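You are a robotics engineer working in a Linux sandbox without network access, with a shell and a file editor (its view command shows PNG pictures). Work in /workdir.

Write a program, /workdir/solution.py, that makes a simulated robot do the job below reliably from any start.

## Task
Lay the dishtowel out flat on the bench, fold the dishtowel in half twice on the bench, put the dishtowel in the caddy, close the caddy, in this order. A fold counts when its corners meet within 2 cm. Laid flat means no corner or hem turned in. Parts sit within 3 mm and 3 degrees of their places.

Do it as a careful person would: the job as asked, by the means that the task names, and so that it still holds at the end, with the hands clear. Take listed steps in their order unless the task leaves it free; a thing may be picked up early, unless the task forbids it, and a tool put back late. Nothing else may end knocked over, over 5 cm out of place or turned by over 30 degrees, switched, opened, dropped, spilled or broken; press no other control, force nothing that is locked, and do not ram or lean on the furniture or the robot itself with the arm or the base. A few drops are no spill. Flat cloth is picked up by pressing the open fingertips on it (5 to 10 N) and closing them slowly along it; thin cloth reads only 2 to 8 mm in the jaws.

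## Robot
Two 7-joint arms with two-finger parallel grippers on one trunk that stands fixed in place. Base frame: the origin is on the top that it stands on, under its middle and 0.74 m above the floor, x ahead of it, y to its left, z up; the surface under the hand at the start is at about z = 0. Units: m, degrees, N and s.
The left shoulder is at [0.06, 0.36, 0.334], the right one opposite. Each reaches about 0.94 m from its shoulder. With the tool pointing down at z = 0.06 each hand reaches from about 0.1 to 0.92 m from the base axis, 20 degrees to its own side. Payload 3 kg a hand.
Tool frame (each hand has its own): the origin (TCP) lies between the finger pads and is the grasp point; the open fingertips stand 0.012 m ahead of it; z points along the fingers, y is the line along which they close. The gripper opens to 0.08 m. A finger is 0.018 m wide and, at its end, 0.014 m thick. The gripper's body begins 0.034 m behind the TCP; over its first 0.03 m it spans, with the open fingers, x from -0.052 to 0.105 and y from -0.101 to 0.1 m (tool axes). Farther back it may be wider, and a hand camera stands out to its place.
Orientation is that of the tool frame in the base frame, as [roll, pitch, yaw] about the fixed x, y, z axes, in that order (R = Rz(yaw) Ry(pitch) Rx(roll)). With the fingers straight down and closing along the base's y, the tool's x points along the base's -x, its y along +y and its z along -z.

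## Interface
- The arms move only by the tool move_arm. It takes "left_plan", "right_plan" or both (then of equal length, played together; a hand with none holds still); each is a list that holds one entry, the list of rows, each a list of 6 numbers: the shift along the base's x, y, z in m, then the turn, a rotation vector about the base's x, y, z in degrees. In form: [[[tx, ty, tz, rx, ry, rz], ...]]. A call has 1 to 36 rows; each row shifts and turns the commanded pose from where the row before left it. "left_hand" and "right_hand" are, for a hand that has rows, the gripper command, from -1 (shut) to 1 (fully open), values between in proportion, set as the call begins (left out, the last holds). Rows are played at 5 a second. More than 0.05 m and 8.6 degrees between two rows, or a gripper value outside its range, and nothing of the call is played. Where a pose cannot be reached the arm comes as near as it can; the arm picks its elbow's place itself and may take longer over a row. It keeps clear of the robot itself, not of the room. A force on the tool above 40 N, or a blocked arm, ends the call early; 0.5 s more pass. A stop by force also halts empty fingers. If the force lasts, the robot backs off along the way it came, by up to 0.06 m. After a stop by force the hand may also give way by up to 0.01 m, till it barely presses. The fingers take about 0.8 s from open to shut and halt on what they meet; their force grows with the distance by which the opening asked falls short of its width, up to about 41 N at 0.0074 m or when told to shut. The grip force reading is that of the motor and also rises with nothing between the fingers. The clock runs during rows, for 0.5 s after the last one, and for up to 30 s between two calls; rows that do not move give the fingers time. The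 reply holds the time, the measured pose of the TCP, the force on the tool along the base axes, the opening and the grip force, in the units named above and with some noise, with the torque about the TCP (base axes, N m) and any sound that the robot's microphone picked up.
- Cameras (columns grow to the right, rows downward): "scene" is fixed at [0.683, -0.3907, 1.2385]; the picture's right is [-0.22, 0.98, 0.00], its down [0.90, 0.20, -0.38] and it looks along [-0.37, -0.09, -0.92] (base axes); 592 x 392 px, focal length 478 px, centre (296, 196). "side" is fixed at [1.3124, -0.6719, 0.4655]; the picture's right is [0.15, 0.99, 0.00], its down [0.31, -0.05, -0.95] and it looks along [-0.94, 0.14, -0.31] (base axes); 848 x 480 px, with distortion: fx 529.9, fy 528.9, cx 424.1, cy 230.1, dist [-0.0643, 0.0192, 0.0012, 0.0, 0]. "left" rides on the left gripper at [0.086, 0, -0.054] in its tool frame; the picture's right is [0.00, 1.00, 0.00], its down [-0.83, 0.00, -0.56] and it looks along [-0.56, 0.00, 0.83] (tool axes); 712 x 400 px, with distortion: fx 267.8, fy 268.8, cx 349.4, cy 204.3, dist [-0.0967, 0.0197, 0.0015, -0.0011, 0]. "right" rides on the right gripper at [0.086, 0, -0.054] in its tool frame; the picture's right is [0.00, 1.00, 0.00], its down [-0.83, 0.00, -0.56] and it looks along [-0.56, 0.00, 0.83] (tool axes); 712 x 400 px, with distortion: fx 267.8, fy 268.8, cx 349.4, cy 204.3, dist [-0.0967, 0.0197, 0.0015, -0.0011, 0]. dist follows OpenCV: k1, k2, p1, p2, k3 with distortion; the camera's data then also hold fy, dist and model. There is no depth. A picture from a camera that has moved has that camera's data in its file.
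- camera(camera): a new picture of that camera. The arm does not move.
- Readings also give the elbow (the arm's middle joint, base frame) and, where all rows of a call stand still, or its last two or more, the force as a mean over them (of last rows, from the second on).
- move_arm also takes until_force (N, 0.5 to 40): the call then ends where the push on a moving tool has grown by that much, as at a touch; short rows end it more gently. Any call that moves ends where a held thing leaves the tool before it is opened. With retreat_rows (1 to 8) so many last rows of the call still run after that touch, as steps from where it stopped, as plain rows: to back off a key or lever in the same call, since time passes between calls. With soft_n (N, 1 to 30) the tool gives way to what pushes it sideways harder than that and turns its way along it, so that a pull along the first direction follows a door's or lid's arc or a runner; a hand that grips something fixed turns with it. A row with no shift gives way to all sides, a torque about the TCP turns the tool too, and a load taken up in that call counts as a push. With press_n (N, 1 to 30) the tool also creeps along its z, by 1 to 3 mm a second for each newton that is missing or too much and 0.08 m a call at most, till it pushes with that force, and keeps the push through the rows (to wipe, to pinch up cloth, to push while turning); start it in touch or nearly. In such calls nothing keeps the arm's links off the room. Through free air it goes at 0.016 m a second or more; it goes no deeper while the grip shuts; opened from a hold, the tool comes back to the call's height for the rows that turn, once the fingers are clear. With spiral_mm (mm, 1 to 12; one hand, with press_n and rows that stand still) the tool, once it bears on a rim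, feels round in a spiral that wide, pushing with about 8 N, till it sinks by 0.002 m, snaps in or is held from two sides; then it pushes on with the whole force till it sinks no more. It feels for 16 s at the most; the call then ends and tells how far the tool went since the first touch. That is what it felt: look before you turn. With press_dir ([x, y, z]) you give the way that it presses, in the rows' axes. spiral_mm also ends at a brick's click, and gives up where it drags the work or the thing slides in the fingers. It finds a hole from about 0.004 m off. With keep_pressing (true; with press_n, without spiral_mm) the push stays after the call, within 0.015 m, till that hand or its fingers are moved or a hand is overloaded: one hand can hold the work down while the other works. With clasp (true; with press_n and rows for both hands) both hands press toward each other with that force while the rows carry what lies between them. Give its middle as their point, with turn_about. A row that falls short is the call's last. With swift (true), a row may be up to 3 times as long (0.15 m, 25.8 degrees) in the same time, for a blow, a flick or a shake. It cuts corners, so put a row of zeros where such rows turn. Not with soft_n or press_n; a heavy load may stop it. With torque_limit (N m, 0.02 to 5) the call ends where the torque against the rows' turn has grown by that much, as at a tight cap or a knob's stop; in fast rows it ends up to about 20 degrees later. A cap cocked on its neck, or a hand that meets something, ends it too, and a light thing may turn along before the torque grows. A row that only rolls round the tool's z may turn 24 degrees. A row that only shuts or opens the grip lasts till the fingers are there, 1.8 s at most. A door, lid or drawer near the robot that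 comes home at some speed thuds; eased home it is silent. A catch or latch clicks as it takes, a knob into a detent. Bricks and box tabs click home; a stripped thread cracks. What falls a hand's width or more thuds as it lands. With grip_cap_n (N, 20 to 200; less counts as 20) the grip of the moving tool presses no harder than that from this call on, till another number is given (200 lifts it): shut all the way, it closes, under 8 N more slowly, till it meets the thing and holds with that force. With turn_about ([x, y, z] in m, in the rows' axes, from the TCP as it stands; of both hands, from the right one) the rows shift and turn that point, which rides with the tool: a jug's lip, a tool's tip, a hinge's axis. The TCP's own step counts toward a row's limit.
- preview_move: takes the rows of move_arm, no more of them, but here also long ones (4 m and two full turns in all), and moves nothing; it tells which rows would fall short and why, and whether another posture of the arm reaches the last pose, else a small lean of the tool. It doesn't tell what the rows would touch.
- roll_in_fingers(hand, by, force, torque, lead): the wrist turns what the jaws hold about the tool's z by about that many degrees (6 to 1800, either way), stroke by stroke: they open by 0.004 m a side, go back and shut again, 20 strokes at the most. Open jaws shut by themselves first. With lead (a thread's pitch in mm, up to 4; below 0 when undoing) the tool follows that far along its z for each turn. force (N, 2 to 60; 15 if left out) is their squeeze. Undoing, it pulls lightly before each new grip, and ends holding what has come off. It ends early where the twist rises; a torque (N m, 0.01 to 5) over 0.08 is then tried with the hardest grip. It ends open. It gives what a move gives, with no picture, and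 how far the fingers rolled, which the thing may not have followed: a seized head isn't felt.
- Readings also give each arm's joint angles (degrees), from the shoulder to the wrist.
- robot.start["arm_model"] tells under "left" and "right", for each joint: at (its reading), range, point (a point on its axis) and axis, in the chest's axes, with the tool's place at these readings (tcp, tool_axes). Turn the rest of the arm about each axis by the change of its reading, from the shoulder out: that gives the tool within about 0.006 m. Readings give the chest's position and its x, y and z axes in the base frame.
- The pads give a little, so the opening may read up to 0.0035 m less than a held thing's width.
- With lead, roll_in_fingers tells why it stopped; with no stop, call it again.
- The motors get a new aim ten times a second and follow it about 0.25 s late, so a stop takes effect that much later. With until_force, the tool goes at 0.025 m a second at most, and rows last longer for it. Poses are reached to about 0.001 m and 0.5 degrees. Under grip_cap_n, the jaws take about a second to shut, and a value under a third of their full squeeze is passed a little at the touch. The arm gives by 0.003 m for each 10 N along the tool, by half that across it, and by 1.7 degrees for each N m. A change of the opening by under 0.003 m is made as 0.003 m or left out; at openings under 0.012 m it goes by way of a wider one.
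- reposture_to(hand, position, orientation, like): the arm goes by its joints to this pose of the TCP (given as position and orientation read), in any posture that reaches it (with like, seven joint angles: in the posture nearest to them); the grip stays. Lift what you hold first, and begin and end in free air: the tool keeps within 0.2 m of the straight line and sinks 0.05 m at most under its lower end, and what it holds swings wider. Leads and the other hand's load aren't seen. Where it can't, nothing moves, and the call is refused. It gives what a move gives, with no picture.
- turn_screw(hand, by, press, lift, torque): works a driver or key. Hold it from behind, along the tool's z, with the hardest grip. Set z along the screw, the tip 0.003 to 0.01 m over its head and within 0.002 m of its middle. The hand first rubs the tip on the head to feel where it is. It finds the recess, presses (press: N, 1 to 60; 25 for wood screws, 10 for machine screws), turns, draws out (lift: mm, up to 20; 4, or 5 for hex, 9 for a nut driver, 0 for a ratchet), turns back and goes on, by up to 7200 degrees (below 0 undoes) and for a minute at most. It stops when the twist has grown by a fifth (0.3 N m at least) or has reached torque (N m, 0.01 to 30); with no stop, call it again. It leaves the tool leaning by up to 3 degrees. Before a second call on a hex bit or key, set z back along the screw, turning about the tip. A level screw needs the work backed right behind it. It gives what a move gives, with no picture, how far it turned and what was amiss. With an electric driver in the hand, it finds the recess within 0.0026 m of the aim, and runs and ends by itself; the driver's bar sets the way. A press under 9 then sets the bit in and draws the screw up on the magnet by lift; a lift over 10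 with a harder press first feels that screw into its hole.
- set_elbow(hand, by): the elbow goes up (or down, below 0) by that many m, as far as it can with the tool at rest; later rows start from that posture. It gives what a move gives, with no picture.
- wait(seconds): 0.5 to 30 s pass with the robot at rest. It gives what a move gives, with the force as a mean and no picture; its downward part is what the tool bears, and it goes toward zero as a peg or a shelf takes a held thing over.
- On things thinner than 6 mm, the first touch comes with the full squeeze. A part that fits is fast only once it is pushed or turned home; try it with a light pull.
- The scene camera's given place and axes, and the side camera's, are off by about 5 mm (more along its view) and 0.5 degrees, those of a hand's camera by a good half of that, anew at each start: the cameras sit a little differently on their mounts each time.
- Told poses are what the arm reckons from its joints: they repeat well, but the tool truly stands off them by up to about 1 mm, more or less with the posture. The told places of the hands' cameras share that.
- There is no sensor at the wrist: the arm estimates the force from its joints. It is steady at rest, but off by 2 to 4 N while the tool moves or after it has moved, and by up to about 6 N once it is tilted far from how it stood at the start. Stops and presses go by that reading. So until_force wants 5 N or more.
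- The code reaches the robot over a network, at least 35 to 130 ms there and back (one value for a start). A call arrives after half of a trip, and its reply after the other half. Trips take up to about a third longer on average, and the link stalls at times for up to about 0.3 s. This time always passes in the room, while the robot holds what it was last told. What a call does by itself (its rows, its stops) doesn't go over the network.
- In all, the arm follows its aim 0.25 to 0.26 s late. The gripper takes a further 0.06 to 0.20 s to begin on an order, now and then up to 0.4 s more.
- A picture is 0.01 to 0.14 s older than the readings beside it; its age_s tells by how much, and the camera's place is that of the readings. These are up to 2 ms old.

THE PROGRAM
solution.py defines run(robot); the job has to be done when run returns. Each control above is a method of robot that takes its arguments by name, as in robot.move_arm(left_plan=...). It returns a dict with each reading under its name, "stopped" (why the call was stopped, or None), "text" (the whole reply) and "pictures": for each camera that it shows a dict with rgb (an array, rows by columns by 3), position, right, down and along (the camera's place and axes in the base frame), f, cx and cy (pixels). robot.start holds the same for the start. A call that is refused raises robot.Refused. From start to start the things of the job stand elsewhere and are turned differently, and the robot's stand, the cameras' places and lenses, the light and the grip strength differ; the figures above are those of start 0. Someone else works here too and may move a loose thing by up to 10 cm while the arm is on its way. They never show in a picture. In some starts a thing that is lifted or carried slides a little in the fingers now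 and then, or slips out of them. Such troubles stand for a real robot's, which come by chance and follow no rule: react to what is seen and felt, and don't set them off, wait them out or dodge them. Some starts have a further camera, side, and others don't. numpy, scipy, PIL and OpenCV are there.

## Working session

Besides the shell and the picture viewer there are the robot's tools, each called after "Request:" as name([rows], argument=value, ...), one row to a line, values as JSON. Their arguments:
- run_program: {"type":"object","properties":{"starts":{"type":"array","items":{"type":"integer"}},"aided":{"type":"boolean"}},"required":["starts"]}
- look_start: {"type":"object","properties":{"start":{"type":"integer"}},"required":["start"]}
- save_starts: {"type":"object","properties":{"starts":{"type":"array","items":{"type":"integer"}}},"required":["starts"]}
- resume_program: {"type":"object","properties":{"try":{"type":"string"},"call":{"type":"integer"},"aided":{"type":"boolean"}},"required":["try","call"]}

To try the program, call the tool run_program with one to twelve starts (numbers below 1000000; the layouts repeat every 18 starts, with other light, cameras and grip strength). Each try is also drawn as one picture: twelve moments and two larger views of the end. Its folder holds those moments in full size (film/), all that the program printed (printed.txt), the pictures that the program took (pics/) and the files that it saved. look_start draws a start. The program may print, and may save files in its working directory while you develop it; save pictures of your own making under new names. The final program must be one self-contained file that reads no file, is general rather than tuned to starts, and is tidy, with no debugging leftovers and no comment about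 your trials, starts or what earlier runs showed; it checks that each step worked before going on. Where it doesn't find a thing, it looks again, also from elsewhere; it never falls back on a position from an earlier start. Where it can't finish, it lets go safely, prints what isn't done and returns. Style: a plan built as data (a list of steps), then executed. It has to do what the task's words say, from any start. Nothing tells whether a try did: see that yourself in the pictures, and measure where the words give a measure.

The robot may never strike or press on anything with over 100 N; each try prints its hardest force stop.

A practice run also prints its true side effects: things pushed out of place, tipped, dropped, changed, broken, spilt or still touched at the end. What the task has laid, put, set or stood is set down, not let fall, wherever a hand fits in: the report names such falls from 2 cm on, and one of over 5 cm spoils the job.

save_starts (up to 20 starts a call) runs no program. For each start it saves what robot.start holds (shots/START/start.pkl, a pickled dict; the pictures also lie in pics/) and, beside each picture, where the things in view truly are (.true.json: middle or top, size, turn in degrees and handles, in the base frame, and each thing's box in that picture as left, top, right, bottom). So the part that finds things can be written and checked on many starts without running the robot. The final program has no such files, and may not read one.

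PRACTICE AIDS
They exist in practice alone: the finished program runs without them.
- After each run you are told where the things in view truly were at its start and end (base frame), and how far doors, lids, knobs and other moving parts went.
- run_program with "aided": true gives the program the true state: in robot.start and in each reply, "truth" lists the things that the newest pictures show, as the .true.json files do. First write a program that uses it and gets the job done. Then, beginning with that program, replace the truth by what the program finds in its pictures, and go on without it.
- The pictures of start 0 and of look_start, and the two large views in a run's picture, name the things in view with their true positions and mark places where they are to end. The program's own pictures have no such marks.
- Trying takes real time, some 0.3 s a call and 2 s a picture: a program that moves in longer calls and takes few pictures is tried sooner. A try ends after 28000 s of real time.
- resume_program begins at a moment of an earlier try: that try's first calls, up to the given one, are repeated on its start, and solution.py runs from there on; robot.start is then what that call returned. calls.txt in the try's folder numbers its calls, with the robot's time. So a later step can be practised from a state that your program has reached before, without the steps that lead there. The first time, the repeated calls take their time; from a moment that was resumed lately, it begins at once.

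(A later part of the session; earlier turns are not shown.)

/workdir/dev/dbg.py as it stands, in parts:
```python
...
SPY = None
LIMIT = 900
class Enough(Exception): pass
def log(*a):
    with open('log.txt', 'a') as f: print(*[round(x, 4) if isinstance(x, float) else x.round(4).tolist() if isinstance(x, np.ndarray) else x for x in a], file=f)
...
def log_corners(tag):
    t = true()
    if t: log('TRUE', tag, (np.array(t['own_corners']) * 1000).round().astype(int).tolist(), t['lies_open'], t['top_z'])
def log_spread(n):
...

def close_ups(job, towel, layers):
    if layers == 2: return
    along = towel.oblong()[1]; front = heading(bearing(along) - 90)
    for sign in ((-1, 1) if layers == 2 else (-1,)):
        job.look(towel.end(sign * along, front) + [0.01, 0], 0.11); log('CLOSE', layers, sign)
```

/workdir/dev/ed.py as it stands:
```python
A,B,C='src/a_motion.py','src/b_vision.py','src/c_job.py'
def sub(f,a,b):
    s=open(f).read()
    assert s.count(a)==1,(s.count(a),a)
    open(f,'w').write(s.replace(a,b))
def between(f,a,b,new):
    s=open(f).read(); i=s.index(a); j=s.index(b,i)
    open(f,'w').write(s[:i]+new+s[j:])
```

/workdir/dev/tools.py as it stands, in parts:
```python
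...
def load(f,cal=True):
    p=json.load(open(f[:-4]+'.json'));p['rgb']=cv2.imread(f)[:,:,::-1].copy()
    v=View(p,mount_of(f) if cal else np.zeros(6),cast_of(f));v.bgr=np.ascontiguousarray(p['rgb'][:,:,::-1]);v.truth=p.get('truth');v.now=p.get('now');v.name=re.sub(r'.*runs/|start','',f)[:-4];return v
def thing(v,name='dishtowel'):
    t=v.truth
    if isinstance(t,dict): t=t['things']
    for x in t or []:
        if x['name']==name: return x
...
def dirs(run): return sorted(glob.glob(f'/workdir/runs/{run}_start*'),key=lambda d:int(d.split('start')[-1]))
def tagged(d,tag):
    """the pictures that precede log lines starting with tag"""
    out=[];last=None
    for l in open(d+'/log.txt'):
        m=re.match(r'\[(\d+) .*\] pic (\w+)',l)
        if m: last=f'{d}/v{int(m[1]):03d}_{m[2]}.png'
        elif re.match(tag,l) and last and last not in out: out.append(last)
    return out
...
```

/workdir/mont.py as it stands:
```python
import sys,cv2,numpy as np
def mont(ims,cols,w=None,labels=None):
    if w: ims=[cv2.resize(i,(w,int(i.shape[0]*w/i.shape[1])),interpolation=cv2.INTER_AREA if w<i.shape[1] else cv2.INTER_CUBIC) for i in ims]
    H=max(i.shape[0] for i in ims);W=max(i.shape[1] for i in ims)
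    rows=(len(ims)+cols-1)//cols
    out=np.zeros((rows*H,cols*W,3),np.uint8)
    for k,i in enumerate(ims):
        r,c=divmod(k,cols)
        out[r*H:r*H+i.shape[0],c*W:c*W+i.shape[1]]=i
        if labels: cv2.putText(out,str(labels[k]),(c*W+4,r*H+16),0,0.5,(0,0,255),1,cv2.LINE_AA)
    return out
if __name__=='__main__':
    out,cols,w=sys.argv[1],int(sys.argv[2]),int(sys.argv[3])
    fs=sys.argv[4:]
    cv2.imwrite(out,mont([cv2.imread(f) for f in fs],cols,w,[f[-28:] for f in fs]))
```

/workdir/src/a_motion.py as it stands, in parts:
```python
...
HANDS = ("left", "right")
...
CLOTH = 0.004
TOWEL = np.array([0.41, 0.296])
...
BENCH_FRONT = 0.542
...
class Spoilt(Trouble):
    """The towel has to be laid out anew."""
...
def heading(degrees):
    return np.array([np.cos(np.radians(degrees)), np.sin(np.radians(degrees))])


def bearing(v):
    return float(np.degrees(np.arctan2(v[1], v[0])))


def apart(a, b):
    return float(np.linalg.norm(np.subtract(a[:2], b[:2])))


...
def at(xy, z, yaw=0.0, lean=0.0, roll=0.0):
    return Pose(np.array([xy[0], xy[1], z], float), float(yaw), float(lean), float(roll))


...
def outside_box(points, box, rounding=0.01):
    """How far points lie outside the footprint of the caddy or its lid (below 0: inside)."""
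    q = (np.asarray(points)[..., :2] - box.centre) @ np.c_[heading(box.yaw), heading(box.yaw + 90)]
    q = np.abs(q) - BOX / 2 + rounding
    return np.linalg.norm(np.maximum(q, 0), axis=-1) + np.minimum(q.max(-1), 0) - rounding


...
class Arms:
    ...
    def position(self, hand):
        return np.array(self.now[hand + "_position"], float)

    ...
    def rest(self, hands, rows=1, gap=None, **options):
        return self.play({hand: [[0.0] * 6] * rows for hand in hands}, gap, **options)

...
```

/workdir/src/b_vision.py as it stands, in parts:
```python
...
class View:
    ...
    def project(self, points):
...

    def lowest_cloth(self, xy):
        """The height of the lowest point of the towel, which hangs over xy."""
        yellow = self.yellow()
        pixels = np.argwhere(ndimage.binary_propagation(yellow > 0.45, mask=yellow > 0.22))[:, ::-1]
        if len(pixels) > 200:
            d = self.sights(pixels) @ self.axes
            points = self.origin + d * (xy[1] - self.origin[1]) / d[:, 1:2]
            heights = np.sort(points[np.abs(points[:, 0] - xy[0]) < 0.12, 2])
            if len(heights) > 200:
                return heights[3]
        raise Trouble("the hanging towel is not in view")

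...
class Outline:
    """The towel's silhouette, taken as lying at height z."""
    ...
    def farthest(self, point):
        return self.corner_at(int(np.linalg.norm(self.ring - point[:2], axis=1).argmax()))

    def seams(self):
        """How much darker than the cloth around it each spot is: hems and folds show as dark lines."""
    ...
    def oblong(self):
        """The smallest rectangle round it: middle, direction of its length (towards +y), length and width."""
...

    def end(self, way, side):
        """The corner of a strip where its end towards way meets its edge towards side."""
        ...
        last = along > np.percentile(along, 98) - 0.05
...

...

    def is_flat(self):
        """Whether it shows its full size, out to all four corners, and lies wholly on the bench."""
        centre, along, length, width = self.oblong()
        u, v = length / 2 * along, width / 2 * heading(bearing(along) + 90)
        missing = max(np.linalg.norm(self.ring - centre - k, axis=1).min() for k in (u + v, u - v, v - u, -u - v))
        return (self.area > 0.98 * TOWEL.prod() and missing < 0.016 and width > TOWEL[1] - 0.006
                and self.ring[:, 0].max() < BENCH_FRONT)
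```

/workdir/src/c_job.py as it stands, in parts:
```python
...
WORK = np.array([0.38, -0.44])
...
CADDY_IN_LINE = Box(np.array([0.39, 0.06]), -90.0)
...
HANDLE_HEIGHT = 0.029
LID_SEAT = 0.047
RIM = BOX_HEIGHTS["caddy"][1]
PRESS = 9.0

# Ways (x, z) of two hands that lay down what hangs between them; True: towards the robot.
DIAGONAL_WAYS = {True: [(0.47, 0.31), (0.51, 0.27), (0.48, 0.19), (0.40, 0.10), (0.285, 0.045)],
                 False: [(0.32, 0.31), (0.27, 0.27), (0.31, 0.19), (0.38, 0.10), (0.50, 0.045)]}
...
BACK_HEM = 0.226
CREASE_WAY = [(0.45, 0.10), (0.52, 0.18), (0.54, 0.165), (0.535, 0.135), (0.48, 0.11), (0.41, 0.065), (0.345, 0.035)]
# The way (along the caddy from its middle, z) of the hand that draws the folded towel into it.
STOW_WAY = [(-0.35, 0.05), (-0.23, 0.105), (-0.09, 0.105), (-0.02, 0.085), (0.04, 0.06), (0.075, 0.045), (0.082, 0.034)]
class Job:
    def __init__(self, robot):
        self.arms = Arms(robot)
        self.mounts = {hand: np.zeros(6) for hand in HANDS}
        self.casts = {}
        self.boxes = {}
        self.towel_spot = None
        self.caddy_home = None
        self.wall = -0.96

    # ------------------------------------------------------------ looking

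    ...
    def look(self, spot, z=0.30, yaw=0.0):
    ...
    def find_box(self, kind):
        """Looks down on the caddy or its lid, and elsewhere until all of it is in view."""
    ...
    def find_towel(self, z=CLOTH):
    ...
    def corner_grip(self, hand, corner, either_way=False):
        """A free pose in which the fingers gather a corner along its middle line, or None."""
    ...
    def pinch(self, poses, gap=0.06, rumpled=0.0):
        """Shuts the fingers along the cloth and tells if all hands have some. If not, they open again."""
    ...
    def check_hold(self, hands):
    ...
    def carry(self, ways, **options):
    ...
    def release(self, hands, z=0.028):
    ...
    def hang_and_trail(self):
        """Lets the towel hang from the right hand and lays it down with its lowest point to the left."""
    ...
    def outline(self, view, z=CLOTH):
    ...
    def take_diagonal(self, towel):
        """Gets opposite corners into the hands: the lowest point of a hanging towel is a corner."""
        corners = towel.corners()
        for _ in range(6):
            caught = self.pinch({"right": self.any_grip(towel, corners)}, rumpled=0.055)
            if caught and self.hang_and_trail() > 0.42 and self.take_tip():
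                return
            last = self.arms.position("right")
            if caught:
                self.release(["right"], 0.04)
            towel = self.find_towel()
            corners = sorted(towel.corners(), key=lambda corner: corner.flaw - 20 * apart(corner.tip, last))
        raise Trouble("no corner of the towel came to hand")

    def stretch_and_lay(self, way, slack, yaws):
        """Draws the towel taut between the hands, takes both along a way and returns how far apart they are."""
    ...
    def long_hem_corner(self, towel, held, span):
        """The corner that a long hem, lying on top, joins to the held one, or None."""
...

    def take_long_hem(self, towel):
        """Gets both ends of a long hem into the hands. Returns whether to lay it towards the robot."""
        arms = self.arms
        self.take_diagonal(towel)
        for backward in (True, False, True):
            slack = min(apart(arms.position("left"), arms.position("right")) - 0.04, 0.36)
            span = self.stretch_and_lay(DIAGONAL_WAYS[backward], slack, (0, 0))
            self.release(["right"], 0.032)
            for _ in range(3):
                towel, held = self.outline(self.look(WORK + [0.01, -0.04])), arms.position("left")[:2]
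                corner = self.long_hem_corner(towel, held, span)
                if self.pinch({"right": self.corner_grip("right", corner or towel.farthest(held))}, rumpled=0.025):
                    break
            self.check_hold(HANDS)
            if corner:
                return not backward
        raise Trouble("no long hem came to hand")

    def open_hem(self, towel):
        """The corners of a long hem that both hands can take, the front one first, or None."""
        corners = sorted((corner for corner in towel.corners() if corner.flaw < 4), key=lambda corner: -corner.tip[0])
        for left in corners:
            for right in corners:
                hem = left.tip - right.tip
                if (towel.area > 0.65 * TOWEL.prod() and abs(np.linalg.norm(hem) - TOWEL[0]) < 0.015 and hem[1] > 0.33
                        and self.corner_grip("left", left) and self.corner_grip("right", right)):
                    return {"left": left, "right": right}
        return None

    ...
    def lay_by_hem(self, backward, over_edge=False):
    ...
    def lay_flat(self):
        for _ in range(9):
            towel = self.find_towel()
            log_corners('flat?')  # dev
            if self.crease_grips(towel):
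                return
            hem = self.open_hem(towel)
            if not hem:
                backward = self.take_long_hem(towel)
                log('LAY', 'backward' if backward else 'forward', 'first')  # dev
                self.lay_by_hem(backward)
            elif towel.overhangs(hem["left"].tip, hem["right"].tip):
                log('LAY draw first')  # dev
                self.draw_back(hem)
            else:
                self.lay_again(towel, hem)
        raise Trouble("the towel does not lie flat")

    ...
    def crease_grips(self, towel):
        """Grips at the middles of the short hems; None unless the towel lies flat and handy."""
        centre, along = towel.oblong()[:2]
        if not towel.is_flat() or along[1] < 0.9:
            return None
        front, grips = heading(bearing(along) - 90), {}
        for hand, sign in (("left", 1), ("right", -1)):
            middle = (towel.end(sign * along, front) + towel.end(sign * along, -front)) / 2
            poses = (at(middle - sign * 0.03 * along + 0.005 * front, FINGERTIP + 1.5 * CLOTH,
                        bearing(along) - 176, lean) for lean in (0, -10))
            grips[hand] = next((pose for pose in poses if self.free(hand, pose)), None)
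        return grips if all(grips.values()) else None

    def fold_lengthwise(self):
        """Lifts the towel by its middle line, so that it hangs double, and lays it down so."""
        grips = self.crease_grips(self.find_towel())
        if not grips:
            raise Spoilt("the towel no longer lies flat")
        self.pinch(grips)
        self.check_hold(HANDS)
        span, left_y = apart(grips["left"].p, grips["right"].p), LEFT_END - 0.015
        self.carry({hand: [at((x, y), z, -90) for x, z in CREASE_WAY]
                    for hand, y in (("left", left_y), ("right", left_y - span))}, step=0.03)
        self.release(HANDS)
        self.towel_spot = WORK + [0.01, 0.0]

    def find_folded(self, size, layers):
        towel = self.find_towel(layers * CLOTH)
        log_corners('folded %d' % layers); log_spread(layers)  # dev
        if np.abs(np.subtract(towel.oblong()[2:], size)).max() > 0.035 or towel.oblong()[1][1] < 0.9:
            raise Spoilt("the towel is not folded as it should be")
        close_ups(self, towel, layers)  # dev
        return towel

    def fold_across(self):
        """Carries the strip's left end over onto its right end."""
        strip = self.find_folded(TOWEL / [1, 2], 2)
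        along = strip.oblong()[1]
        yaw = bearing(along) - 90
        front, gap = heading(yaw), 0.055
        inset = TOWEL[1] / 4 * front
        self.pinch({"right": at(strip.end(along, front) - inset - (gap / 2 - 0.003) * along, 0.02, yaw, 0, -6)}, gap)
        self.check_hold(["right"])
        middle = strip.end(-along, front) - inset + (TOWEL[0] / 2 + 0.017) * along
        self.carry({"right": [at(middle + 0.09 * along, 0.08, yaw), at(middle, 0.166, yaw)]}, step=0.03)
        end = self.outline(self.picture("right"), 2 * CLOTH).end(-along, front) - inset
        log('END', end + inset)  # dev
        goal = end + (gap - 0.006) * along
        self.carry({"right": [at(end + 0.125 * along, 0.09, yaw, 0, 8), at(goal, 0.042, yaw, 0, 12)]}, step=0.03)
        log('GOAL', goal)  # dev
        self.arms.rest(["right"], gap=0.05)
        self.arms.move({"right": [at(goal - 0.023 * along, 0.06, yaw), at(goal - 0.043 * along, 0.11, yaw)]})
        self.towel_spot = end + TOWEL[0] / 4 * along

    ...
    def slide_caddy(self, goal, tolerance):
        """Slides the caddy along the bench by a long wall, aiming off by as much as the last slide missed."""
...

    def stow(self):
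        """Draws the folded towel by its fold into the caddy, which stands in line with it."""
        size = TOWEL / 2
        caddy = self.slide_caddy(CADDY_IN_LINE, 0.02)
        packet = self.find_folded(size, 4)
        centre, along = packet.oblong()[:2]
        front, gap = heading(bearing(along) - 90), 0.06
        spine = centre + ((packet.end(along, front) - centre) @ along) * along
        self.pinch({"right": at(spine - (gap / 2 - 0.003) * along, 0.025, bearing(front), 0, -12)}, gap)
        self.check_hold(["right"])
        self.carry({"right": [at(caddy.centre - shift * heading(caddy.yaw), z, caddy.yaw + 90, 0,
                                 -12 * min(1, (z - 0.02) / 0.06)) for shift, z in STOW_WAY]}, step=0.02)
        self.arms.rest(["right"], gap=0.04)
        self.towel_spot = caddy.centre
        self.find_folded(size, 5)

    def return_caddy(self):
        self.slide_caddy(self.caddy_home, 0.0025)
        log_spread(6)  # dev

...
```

Request:
resume_program(try="052_start113", call=148, aided=true)

```text
start 113: the program ran to its end; ended at 345 s after 17 calls; force stops 0; side effects: none; picture: runs/056_start113/film.png
truly, at the start (base frame, m): dishtowel middle [0.11, -0.911, 0.018], its own corners [[0.174, -0.983, 0.003], [0.187, -0.807, 0.003], [-0.004, -0.854, 0.003], [0.063, -1.059, 0.003]], 32% lying open; bench top [0.152, -0.335, 0.0], turned 90.0 degrees; towel box top [0.342, -0.04, 0.004], turned 90.0 degrees; caddy lid middle [0.379, -0.809, 0.018], turned -177.0 degrees; caddy middle [0.342, -0.04, 0.028], turned 90.0 degrees
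truly, at the end (base frame, m): dishtowel middle [0.395, -0.424, 0.007], its own corners [[0.449, -0.211, 0.003], [0.46, -0.623, 0.003], [0.461, -0.636, 0.004], [0.461, -0.224, 0.019]], 50% lying open; bench top [0.152, -0.335, 0.0], turned 90.0 degrees; towel box top [0.391, 0.061, 0.004], turned 0.0 degrees; caddy lid middle [0.399, -0.809, 0.018], turned -90.0 degrees
```

Request:
resume_program(try="052_start113", call=148, aided=true)

```text
start 113: the program ran to its end; ended at 345 s after 17 calls; force stops 0; side effects: none; picture: runs/057_start113/film.png
truly, at the start (base frame, m): dishtowel middle [0.11, -0.911, 0.018], its own corners [[0.174, -0.983, 0.003], [0.187, -0.807, 0.003], [-0.004, -0.854, 0.003], [0.063, -1.059, 0.003]], 32% lying open; bench top [0.152, -0.335, 0.0], turned 90.0 degrees; towel box top [0.342, -0.04, 0.004], turned 90.0 degrees; caddy lid middle [0.379, -0.809, 0.018], turned -177.0 degrees; caddy middle [0.342, -0.04, 0.028], turned 90.0 degrees
truly, at the end (base frame, m): dishtowel middle [0.395, -0.425, 0.006], its own corners [[0.48, -0.224, 0.003], [0.449, -0.629, 0.003], [0.454, -0.633, 0.008], [0.47, -0.232, 0.022]], 50% lying open; bench top [0.152, -0.335, 0.0], turned 90.0 degrees; towel box top [0.391, 0.061, 0.004], turned 0.0 degrees; caddy lid middle [0.399, -0.809, 0.018], turned -90.0 degrees
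```

```bash
cd /workdir; for r in 054 055 056 057; do grep -h 'NOTE\|TRUE way\|SPREAD\|TROUBLE\|TRUE folded' runs/${r}_start113/log.txt; done
```

```text
NOTE {'lean': 15, 'shift': 0}
TRUE way [[568, -218, 40], [544, -623, 55], [580, -632, 46], [602, -226, 49]] 0.14 0.18
TRUE folded 2 [[454, -213, 3], [449, -629, 3], [455, -634, 7], [457, -224, 23]] 0.49 0.033
SPREAD 2 [[6,-5],[3,-11]]
NOTE {'y': -0.2, 'shift': 0}
TRUE way [[569, -168, 46], [553, -573, 50], [589, -587, 45], [586, -177, 44]] 0.14 0.177
TRUE folded 2 [[455, -164, 3], [449, -579, 3], [454, -588, 6], [457, -179, 22]] 0.49 0.031
SPREAD 2 [[5,-9],[2,-15]]
NOTE {'shift': 0.002}
TRUE way [[547, -214, 69], [530, -620, 60], [583, -633, 82], [561, -224, 65]] 0.15 0.205
TRUE folded 2 [[449, -211, 3], [460, -623, 3], [461, -636, 4], [461, -224, 19]] 0.5 0.035
SPREAD 2 [[1,-13],[12,-13]]
NOTE {'lean': 15, 'shift': 0, 'twist': 7}
TRUE way [[574, -220, 41], [548, -625, 51], [577, -630, 45], [585, -226, 58]] 0.12 0.185
TRUE folded 2 [[480, -224, 3], [449, -629, 3], [454, -633, 8], [470, -232, 22]] 0.5 0.023
SPREAD 2 [[5,-4],[-10,-8]]
```

```bash
cd /workdir && python3 - <<'E'
exec(open('dev/ed.py').read())
sub(B,'''    def lowest_cloth(self, xy):''','''    def corner_spread(self, corner, inward, z):
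        """How far apart the corners of stacked layers lie. Each layer shows as a step up in brightness."""
        cells = np.arange(-0.03, 0.09, 0.001)
        grid = corner + cells[:, None, None] * inward[0] + cells[:, None] * inward[1]
        pixels = self.project(np.dstack([grid, np.full(grid.shape[:2], z)])).astype(np.float32)
        light, yellow = (cv2.remap(image, pixels, None, cv2.INTER_LINEAR)
                         for image in (np.log(self.rgb[..., :2].mean(2) + 4), self.yellow()))
        edges = []
        for flip in (np.asarray, np.transpose):
            steps = [ndimage.gaussian_filter(flip(image), (0.8, 1.5), order=(1, 0)) for image in (light, yellow)]
            step = np.clip(np.maximum(steps[0] * (flip(yellow) > 0.3), 0.3 * steps[1]), 0, 0.02)
            step = ndimage.maximum_filter1d(step, 3, axis=0)
            edges.append(flip(ndimage.minimum_filter1d(ndimage.uniform_filter1d(step, 5, axis=1), 13, axis=1, origin=-6)))
        self.dbg = light, edges  # dev
        return np.minimum(*edges)

    def lowest_cloth(self, xy):''')
E
cat > dev/sp.py <<'E'
exec(open('/workdir/dev/tools.py').read())
ims=[]
for t in ('4','5'):
  for d in dirs('052'):
    for f,g in zip(tagged(d,'CLOSE '+t),tagged(d,'SPREAD '+t)):
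        v=load(f); o=Outline(load(g),0.018); along=o.oblong()[1]; front=heading(bearing(along)-90)
        S=v.corner_spread(o.end(-along,front),(-front,along),0.018)
        light,E=v.dbg
        im=np.dstack([E[0],S,E[1]])/0.02*255
        ims.append(np.flipud(cv2.resize(np.clip(im,0,255).astype(np.uint8),None,fx=1.75,fy=1.75,interpolation=cv2.INTER_NEAREST)))
cv2.imwrite('m1.png',mont(ims,7))
E
python3 dev/sp.py
```

```text
(no output)
```

View /workdir/m1.png

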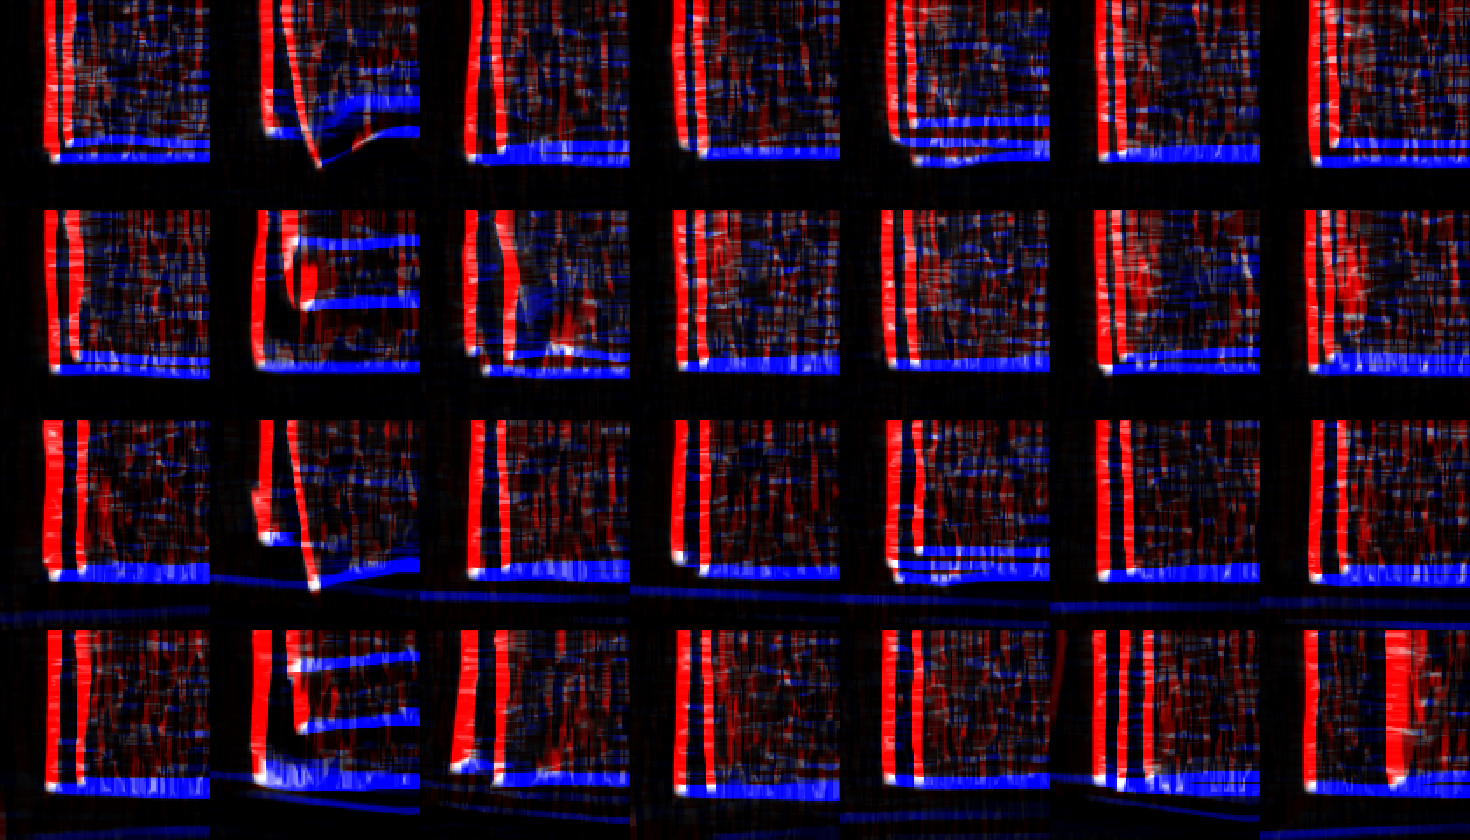

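```bash
cd /workdir && python3 - <<'E'
exec(open('dev/ed.py').read())
between(B,"        edges = []\n","    def lowest_cloth",'''        edges = []
        for flip in (np.asarray, np.transpose):
            steps = [ndimage.gaussian_filter(flip(image), (0.8, 2), order=(1, 0)) for image in (light, yellow)]
            step = ndimage.maximum_filter1d(np.maximum(steps[0] * (flip(yellow) > 0.3), 0.2 * steps[1]), 3, axis=0)
            edges.append(flip(ndimage.median_filter(step, (1, 21), origin=(0, -10))
                              * (ndimage.uniform_filter1d(step, 5, axis=1, origin=-2) > 0.008)))
        labels, count = ndimage.label(np.minimum(*edges) > 0.011)
        self.dbg = light, edges, labels  # dev
        if not count:
            return np.inf
        corners = np.array(ndimage.center_of_mass(edges[0] * edges[1], labels, range(1, count + 1))) * 0.001
        return float(np.linalg.norm(corners[:, None] - corners, axis=2).max())

''')
E
cat > dev/sp.py <<'E'
exec(open('/workdir/dev/tools.py').read())
ims=[];lab=[]
for t in ('4','5'):
  for d in dirs(sys.argv[1]):
    for f,g in zip(tagged(d,'CLOSE '+t),tagged(d,'SPREAD '+t)):
        v=load(f); o=Outline(load(g),0.018); along=o.oblong()[1]; front=heading(bearing(along)-90)
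        S=v.corner_spread(o.end(-along,front),(-front,along),0.018)
        light,E,L=v.dbg
        C=np.array(thing(v)['own_corners'])*1000
        im=np.dstack([E[0],(L>0)*.02,E[1]])/0.02*255
        ims.append(np.flipud(cv2.resize(np.clip(im,0,255).astype(np.uint8),None,fx=1.5,fy=1.5,interpolation=cv2.INTER_NEAREST)))
        deep=o.seams()[o.depth>0.024].max()
        lab.append('%.0f/%.0f %.2f'%(S*1000,np.linalg.norm(C[:,None,:2]-C[:,:2],axis=2).max(),deep))
print(' | '.join(lab))
cv2.imwrite('m1.png',mont(ims,7))
E
python3 dev/sp.py 052
```

```text
88/11 0.04 | 84/57 0.26 | 96/16 0.03 | 85/12 0.04 | 113/62 0.03 | 86/11 0.04 | 121/18 0.03 | 114/13 0.05 | 90/65 0.23 | 119/21 0.05 | 107/10 0.03 | 104/12 0.04 | 116/13 0.04 | 109/12 0.03 | 105/19 0.04 | 75/72 0.22 | 76/20 0.04 | 17/17 0.03 | 87/32 0.03 | 101/17 0.03 | 119/19 0.04 | 122/16 0.04 | 69/57 0.33 | 80/24 0.04 | 97/16 0.04 | 84/15 0.04 | 85/27 0.05 | 110/100 0.21
```

```bash
cd /workdir && python3 - <<'E'
exec(open('dev/ed.py').read())
between(B,"    def corner_spread","    def lowest_cloth",'''    def stagger(self, start, inward, along, z):
        """How far the edges of stacked layers lie apart, beside 25 mm of a side. Each is a step up in brightness."""
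        depths = np.arange(-0.015, 0.06, 0.0005)
        grid = start + depths[:, None, None] * inward + np.arange(0, 0.025, 0.0005)[:, None] * along
        pixels = self.project(np.dstack([grid, np.full(grid.shape[:2], z)])).astype(np.float32)
        light, yellow = (cv2.remap(image, pixels, None, cv2.INTER_LINEAR)
                         for image in (np.log(self.rgb[..., :2].mean(2) + 4), self.yellow()))
        rim = np.median(np.argmax(yellow > 0.55 * np.median(yellow[-40:]), axis=0)).astype(int)
        steps = ndimage.gaussian_filter1d(light.mean(1), 2.5, order=1)
        steps[:rim + 6] = 0
        peaks = np.nonzero((steps == ndimage.maximum_filter1d(steps, 7)) & (steps > 0.004))[0]
        self.dbg = [(round((p - rim) / 2), round(steps[p] * 1000)) for p in peaks if steps[p] > 0.0025]  # dev
        return float(depths[max(peaks, default=rim)] - depths[rim])

''')
s=open(B).read().replace("(steps > 0.004)","(steps > 0.0025)");open(B,'w').write(s)
E
cat > dev/sp.py <<'E'
exec(open('/workdir/dev/tools.py').read())
for t in ('4','5'):
  for d in dirs(sys.argv[1]):
    for f,g in zip(tagged(d,'CLOSE '+t),tagged(d,'SPREAD '+t)):
        v=load(f); o=Outline(load(g),0.018); along=o.oblong()[1]; front=heading(bearing(along)-90); c=o.end(-along,front)
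        a=v.stagger(c-0.012*front,along,-front,0.018); da=v.dbg
        b=v.stagger(c+0.025*along,-front,along,0.018); db=v.dbg
        C=np.array(thing(v)['own_corners'])*1000
        print(v.name[4:-6],'%.0f/%.0f'%(np.hypot(a,b)*1000,np.linalg.norm(C[:,None,:2]-C[:,:2],axis=2).max()),str(da).replace(' ',''),str(db).replace(' ',''))
E
python3 dev/sp.py 052
```

```text
112/v240 52/11 [(3,92),(10,86),(22,3),(28,3)] [(10,39),(43,4)]
113/v183 66/57 [(3,14),(21,51),(56,3)] [(12,4),(21,8),(28,5),(36,4)]
113/v332 79/16 [(3,19),(17,84),(44,3),(52,4)] [(6,61),(46,4),(60,3)]
114/v260 72/12 [(3,19),(12,84),(47,3)] [(3,3),(26,3),(36,3),(40,3),(54,3)]
116/v190 66/62 [(3,11),(10,50),(24,4),(34,4),(53,3)] [(11,42),(22,54),(40,4)]
117/v263 74/11 [(10,93),(22,5),(50,3)] [(3,35),(13,3),(26,4),(54,3)]
118/v207 49/18 [(3,4),(11,96),(24,5)] [(10,55),(42,3)]
118/v435 24/13 [(12,101),(24,5)] [(6,46)]
119/v255 49/65 [(3,17),(27,5),(35,3)] [(3,4),(35,41)]
120/v302 73/21 [(3,21),(6,4),(22,98),(48,6),(56,8)] [(10,24),(16,3),(21,3),(33,4),(37,5),(42,5),(48,4)]
121/v188 74/10 [(11,102),(49,3)] [(3,51),(36,4),(56,3)]
121/v415 76/12 [(3,33),(13,94),(40,3),(54,3),(58,3)] [(3,5),(33,3),(48,3)]
123/v208 72/13 [(3,75),(10,82),(21,4),(28,3),(44,3)] [(6,36),(30,5),(58,3)]
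123/v377 77/12 [(9,97),(20,4),(23,4),(27,3),(43,5),(50,3)] [(6,45),(16,3),(30,4),(58,3)]
112/v252 35/19 [(3,98),(17,59),(35,4)] [(4,32)]
113/v196 32/72 [(24,92)] [(3,46),(10,6),(21,7)]
113/v344 69/20 [(3,9),(17,54),(53,3)] [(3,73),(44,4)]
114/v273 16/17 [(3,5),(16,59)] [(3,17)]
116/v202 49/32 [(3,5),(14,37),(38,4),(46,3)] [(8,23),(16,52)]
117/v275 72/17 [(3,9),(14,54),(26,3),(48,3)] [(3,36),(27,3),(54,3)]
118/v219 29/19 [(3,13),(16,70),(29,6)] [(5,51)]
118/v447 27/16 [(3,12),(16,77),(27,4)] [(4,58)]
119/v268 59/57 [(3,63),(25,6),(36,3),(50,3)] [(3,106),(33,29)]
120/v314 76/24 [(4,62),(23,66),(56,6),(64,4)] [(3,25),(10,3),(42,4)]
121/v200 33/16 [(3,9),(16,64),(29,4),(33,3)] [(3,14)]
121/v428 17/15 [(3,9),(16,60)] [(3,4)]
123/v221 38/27 [(12,65),(27,53),(33,3),(38,3)] [(3,71)]
123/v390 48/100 [(3,9),(46,50)] [(3,6),(12,3)]
```

```bash
cd /workdir && python3 - <<'E'
import re,glob,json,numpy as np
for d in sorted(glob.glob('runs/052_start*')):
    L=open(d+'/log.txt').read().split('\n')
    for i,l in enumerate(L):
        if l.startswith('STEP fold the towel once'):
            m=re.match(r'TRUE flat\? (\[\[.*\]\]) (\S+) (\S+)',L[i-1]); C=np.array(json.loads(m[1]))
            print(d[-3:],L[i-2].split()[1],m[2],m[3],C[:,2],np.linalg.norm((C-np.roll(C,1,0))[:,:2],axis=1).round(),np.linalg.norm((C[:2]-C[2:])[:,:2],axis=1).round())
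E
```

```text
112 1.0252 0.99 0.007 [3 3 5 7] [295. 412. 296. 410.] [511. 502.]
113 1.0061 0.99 0.016 [ 3  8  3 14] [283. 401. 286. 412.] [497. 496.]
113 1.019 1.0 0.012 [ 3  3  3 12] [293. 415. 295. 407.] [501. 510.]
114 1.0089 0.99 0.015 [3 6 3 3] [288. 397. 289. 414.] [494. 501.]
115 1.0077 0.99 0.02 [ 3  3  3 12] [287. 410. 279. 410.] [496. 500.]
116 1.0273 0.99 0.012 [ 3 12  3 11] [293. 405. 291. 413.] [498. 507.]
117 1.0237 1.0 0.008 [7 8 3 3] [295. 411. 296. 413.] [513. 501.]
118 1.0316 1.0 0.012 [ 4 12  8 12] [295. 409. 293. 414.] [503. 508.]
118 1.0167 1.0 0.011 [3 8 3 8] [292. 415. 285. 408.] [502. 503.]
119 1.0234 1.0 0.014 [ 6 14  3  3] [295. 409. 293. 415.] [502. 510.]
120 1.014 0.98 0.019 [ 3  6  7 13] [278. 406. 288. 413.] [498. 497.]
121 1.0229 0.99 0.012 [3 5 4 3] [291. 406. 284. 417.] [498. 506.]
121 1.0193 0.99 0.012 [6 5 3 5] [286. 410. 288. 412.] [501. 502.]
123 1.0161 0.99 0.014 [3 4 3 3] [281. 415. 288. 409.] [497. 505.]
123 1.0195 1.0 0.011 [3 8 3 4] [287. 415. 289. 410.] [502. 504.]
```

```bash
cd /workdir && python3 - <<'E'
exec(open('dev/tools.py').read())
for d in dirs('052'):
    for f in tagged(d,'STEP fold the towel once'):
        v=load(f); o=Outline(v); C=np.array(thing(v)['own_corners'])*1000
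        centre, along, length, width = o.oblong(); front=heading(bearing(along)-90)
        K=np.array([o.ring[np.argmax(o.ring@(a*along+b*front))] for a,b in((1,1),(1,-1),(-1,-1),(-1,1))])*1000
        print(v.name[4:-6],'%.3f'%(o.area/TOWEL.prod()),np.linalg.norm(K-np.roll(K,-1,0),axis=1).round(),'| true',np.linalg.norm((C-np.roll(C,1,0))[:,:2],axis=1).round(), 'seam %.3f'%o.seams()[o.depth>0.006].max())
E
```

```text
112/v205 1.025 [294. 412. 295. 411.] | true [295. 412. 296. 410.] seam 0.034
113/v148 1.006 [283. 398. 285. 417.] | true [283. 401. 286. 412.] seam 0.060
113/v298 1.019 [293. 413. 293. 408.] | true [293. 415. 295. 407.] seam 0.038
114/v226 1.009 [285. 397. 287. 412.] | true [288. 397. 289. 414.] seam 0.071
115/v433 1.008 [277. 407. 288. 412.] | true [287. 410. 279. 410.] seam 0.089
116/v155 1.027 [293. 414. 294. 408.] | true [293. 405. 291. 413.] seam 0.042
117/v228 1.024 [294. 412. 295. 412.] | true [295. 411. 296. 413.] seam 0.036
118/v173 1.032 [294. 420. 296. 410.] | true [295. 409. 293. 414.] seam 0.042
118/v401 1.017 [286. 411. 290. 413.] | true [292. 415. 285. 408.] seam 0.039
119/v221 1.023 [294. 412. 294. 411.] | true [295. 409. 293. 415.] seam 0.035
120/v268 1.014 [280. 405. 286. 418.] | true [278. 406. 288. 413.] seam 0.051
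121/v154 1.023 [286. 409. 289. 417.] | true [291. 406. 284. 417.] seam 0.046
121/v380 1.019 [288. 412. 285. 413.] | true [286. 410. 288. 412.] seam 0.047
123/v174 1.016 [281. 409. 286. 415.] | true [281. 415. 288. 409.] seam 0.048
123/v343 1.020 [286. 409. 288. 416.] | true [287. 415. 289. 410.] seam 0.039
```

```bash
cd /workdir && python3 - <<'E'
exec(open('dev/ed.py').read())
sub(B,"(steps > 0.0025))[0]","(steps > 0.015))[0]")
sub(B,"""        self.dbg = [(round((p - rim) / 2), round(steps[p] * 1000)) for p in peaks if steps[p] > 0.0025]  # dev
""","")
s=open(B).read()
i=s.index('    def is_flat(self):')
s=s[:i]+'''    def is_flat(self):
        """Whether it shows its full size, out to all four corners, and lies wholly on the bench."""
        yaw = bearing(self.oblong()[1])
        tips = np.array([self.ring[np.argmax(self.ring @ heading(yaw + turn))] for turn in (45, 135, 225, 315)])
        sides = np.linalg.norm(tips - np.roll(tips, -1, 0), axis=1)
        return (self.area > TOWEL.prod() and (sides > np.tile(TOWEL - [0.008, 0.012], 2)).all()
                and self.is_smooth(0.006) and self.ring[:, 0].max() < BENCH_FRONT)

    def is_smooth(self, margin):
        """Whether no edge or ruck shows farther than this inside the silhouette."""
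        return self.seams()[self.depth > margin].max(initial=0) < 0.12


'''
open(B,'w').write(s)
sub(C,"CREASE_WAY = [(0.45, 0.10), (0.52, 0.18), (0.54, 0.165), (0.535, 0.135), (0.48, 0.11), (0.41, 0.065), (0.345, 0.035)]",
"""# The doubled towel is drawn back over the bench's edge, which straightens both of its layers.
CREASE_WAY = [(0.45, 0.10), (0.52, 0.18), (0.59, 0.18), (0.59, 0.10), (0.52, 0.085), (0.42, 0.06), (0.345, 0.035)]""")
sub(C,"0.03 * along + 0.005 * front","0.03 * along + 0.001 * front")
sub(C,"""        self.carry({hand: [at((x, y), z, -90) for x, z in CREASE_WAY]
                    for hand, y in (("left", left_y), ("right", left_y - span))}, step=0.03)""",
"""        self.carry({"left": [at((x, left_y), z, -90, 15 * (x > BENCH_FRONT)) for x, z in CREASE_WAY],
                    "right": [at((x, left_y - span), z, -90) for x, z in CREASE_WAY]}, step=0.03)""")
between(C,"    def find_folded","    def fold_across",'''    def find_folded(self, folds, floor=0.0):
        """The folded towel, after a close look at the places where its corners have to meet."""
        z = floor + 2 ** folds * CLOTH
        towel = self.find_towel(z)
        log_corners('folded %d' % (2 ** folds + (floor > 0))); log_spread(2 ** folds + (floor > 0))  # dev
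        along, length, width = towel.oblong()[1:]
        front = heading(bearing(along) - 90)
        if np.abs([length, width] - TOWEL / [folds, 2]).max() > 0.035 or along[1] < 0.9 or not towel.is_smooth(0.026):
            raise Spoilt("the towel is not folded as it should be")
        for outward in (along, -along)[folds - 1:]:
            corner = towel.end(outward, front)
            view = self.look(corner + [0.01, 0.0], 0.11)
            spread = np.hypot(view.stagger(corner - 0.012 * front, -outward, -front, z),
                              view.stagger(corner - 0.025 * outward, -front, -outward, z))
            log('CLOSE', 2 ** folds + (floor > 0), '~%.0f' % (spread * 1000))  # dev
            if spread > self.most_spread:
                self.most_spread = min(self.most_spread + 0.001, CORNERS_MEET)
                raise Spoilt("the corners of the folded towel do not meet")
        return towel

''')
sub(C,"strip = self.find_folded(TOWEL / [1, 2], 2)","strip = self.find_folded(1)")
sub(C,"        self.wall = -0.96\n","        self.wall = -0.96\n        self.most_spread = CORNERS_MEET - 0.002\n")
sub(C,"PRESS = 9.0\n","PRESS = 9.0\nCORNERS_MEET = 0.02\n")
between(C,"    def stow(self):","    def return_caddy",'''    def lies_in(self, towel, caddy):
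        return outside_box(towel.ring, caddy).max() < 0

    def stow(self):
        """Draws the folded towel by its fold into the caddy, which stands in line with it."""
        caddy = self.slide_caddy(CADDY_IN_LINE, 0.02)
        packet = self.find_folded(2)
        if self.lies_in(packet, caddy):
            return
        if outside_box(packet.ring, caddy).min() < 0.12:
            raise Spoilt("the towel lies too near the caddy")
        centre, along = packet.oblong()[:2]
        front, gap = heading(bearing(along) - 90), 0.06
        spine = centre + ((packet.end(along, front) - centre) @ along) * along
        self.pinch({"right": at(spine - (gap / 2 - 0.003) * along, 0.025, bearing(front), 0, -12)}, gap)
        self.check_hold(["right"])
        self.carry({"right": [at(caddy.centre - shift * heading(caddy.yaw), z, caddy.yaw + 90, 0,
                                 -12 * min(1, (z - 0.02) / 0.06)) for shift, z in STOW_WAY]}, step=0.02)
        self.arms.rest(["right"], gap=0.04)
        self.towel_spot = caddy.centre
        if not self.lies_in(self.find_folded(2, CADDY_FLOOR), self.find_box("caddy")):
            raise Spoilt("the towel does not lie inside the caddy")

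''')
sub(C,"LID_SEAT = 0.047\n","LID_SEAT = 0.047\nCADDY_FLOOR = 0.004\n")
sub(C,"self.hang_and_trail() > 0.42 and","self.hang_and_trail() > 0.427 and")
between(C,"    def take_long_hem","    def open_hem",'''    def lay_by_long_hem(self, towel):
        """Lays the towel down by a diagonal, which shows a long hem, and then by that hem."""
        arms = self.arms
        self.take_diagonal(towel)
        for backward in (True, False, True):
            slack = min(apart(arms.position("left"), arms.position("right")) - 0.04, 0.36)
            span = self.stretch_and_lay(DIAGONAL_WAYS[backward], slack, (0, 0))
            if span < 0.355:
                break
            self.release(["right"], 0.032)
            for _ in range(3):
                towel, held = self.outline(self.look(WORK + [0.01, -0.04])), arms.position("left")[:2]
                corner = self.long_hem_corner(towel, held, span)
                if self.pinch({"right": self.corner_grip("right", corner or towel.farthest(held))}, rumpled=0.025):
                    break
            self.check_hold(HANDS)
            if corner:
                log('LAY', 'forward' if backward else 'backward', 'first')  # dev
                self.lay_by_hem(not backward)
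                return
        self.release(HANDS, 0.035)

''')
sub(C,"""                backward = self.take_long_hem(towel)
                log('LAY', 'backward' if backward else 'forward', 'first')  # dev
                self.lay_by_hem(backward)
""","""                self.lay_by_long_hem(towel)
""")
s=open('dev/dbg.py').read()
s=s[:s.index('def close_ups')].replace('LIMIT = 900','LIMIT = 1300')
open('dev/dbg.py','w').write(s)
s=open('sm').read().replace("('SPREAD','LID','NOTE')","('SPREAD','LID','NOTE','CLOSE')");open('sm','w').write(s)
E
./build; python3 - <<'E'
exec(open('dev/tools.py').read())
print([Outline(load(f)).is_flat() for d in dirs('052') for f in tagged(d,'STEP fold the towel once')])
for t,z in(('2',.008),('4',.016),('5',.02)): print([round(float(Outline(load(f),z).seams()[Outline(load(f),z).depth>.026].max()),2) for d in dirs('052') for f in tagged(d,'SPREAD '+t)])
for d in dirs('052'):
    for g in tagged(d,'SPREAD 2'):
        o=Outline(load(g),.008); along=o.oblong()[1]; front=heading(bearing(along)-90); n=int(g[-13:-10]); r=[]
        for k,sg in((2,-1),(4,1)):
            v=load(g[:-13]+'%03d_right.png'%(n+k)); c=o.end(sg*along,front)
            r.append((round(1000*v.stagger(c-.012*front,-sg*along,-front,.008)),round(1000*v.stagger(c-.025*sg*along,-front,-sg*along,.008))))
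        print(d[-3:],r,end='; ')
E
```

```text
 1181  6810 59740 solution.py
[np.True_, np.False_, np.True_, np.False_, np.False_, np.True_, np.True_, np.True_, np.True_, np.True_, np.False_, np.True_, np.True_, np.False_, np.True_]
[0.03, 0.04, 0.05, 0.04, 0.04, 0.03, 0.05, 0.05, 0.04, 0.04, 0.05, 0.03, 0.04, 0.03]
[0.04, 0.26, 0.03, 0.04, 0.03, 0.04, 0.03, 0.05, 0.23, 0.05, 0.03, 0.04, 0.04, 0.03]
[0.04, 0.22, 0.04, 0.03, 0.03, 0.03, 0.04, 0.04, 0.33, 0.04, 0.04, 0.04, 0.05, 0.21]
112 [(3, 0), (8, 0)]; 113 [(3, 0), (7, 0)]; 113 [(3, 0), (3, 0)]; 114 [(3, 7), (7, 6)]; 116 [(3, 0), (0, 0)]; 117 [(0, 0), (3, 0)]; 118 [(3, 0), (10, 0)]; 118 [(3, 0), (9, 0)]; 119 [(3, 0), (0, 0)]; 120 [(8, 20), (6, 10)]; 121 [(3, 0), (3, 0)]; 121 [(3, 0), (3, 0)]; 123 [(3, 0), (3, 0)]; 123 [(3, 0), (6, 0)]; 
```

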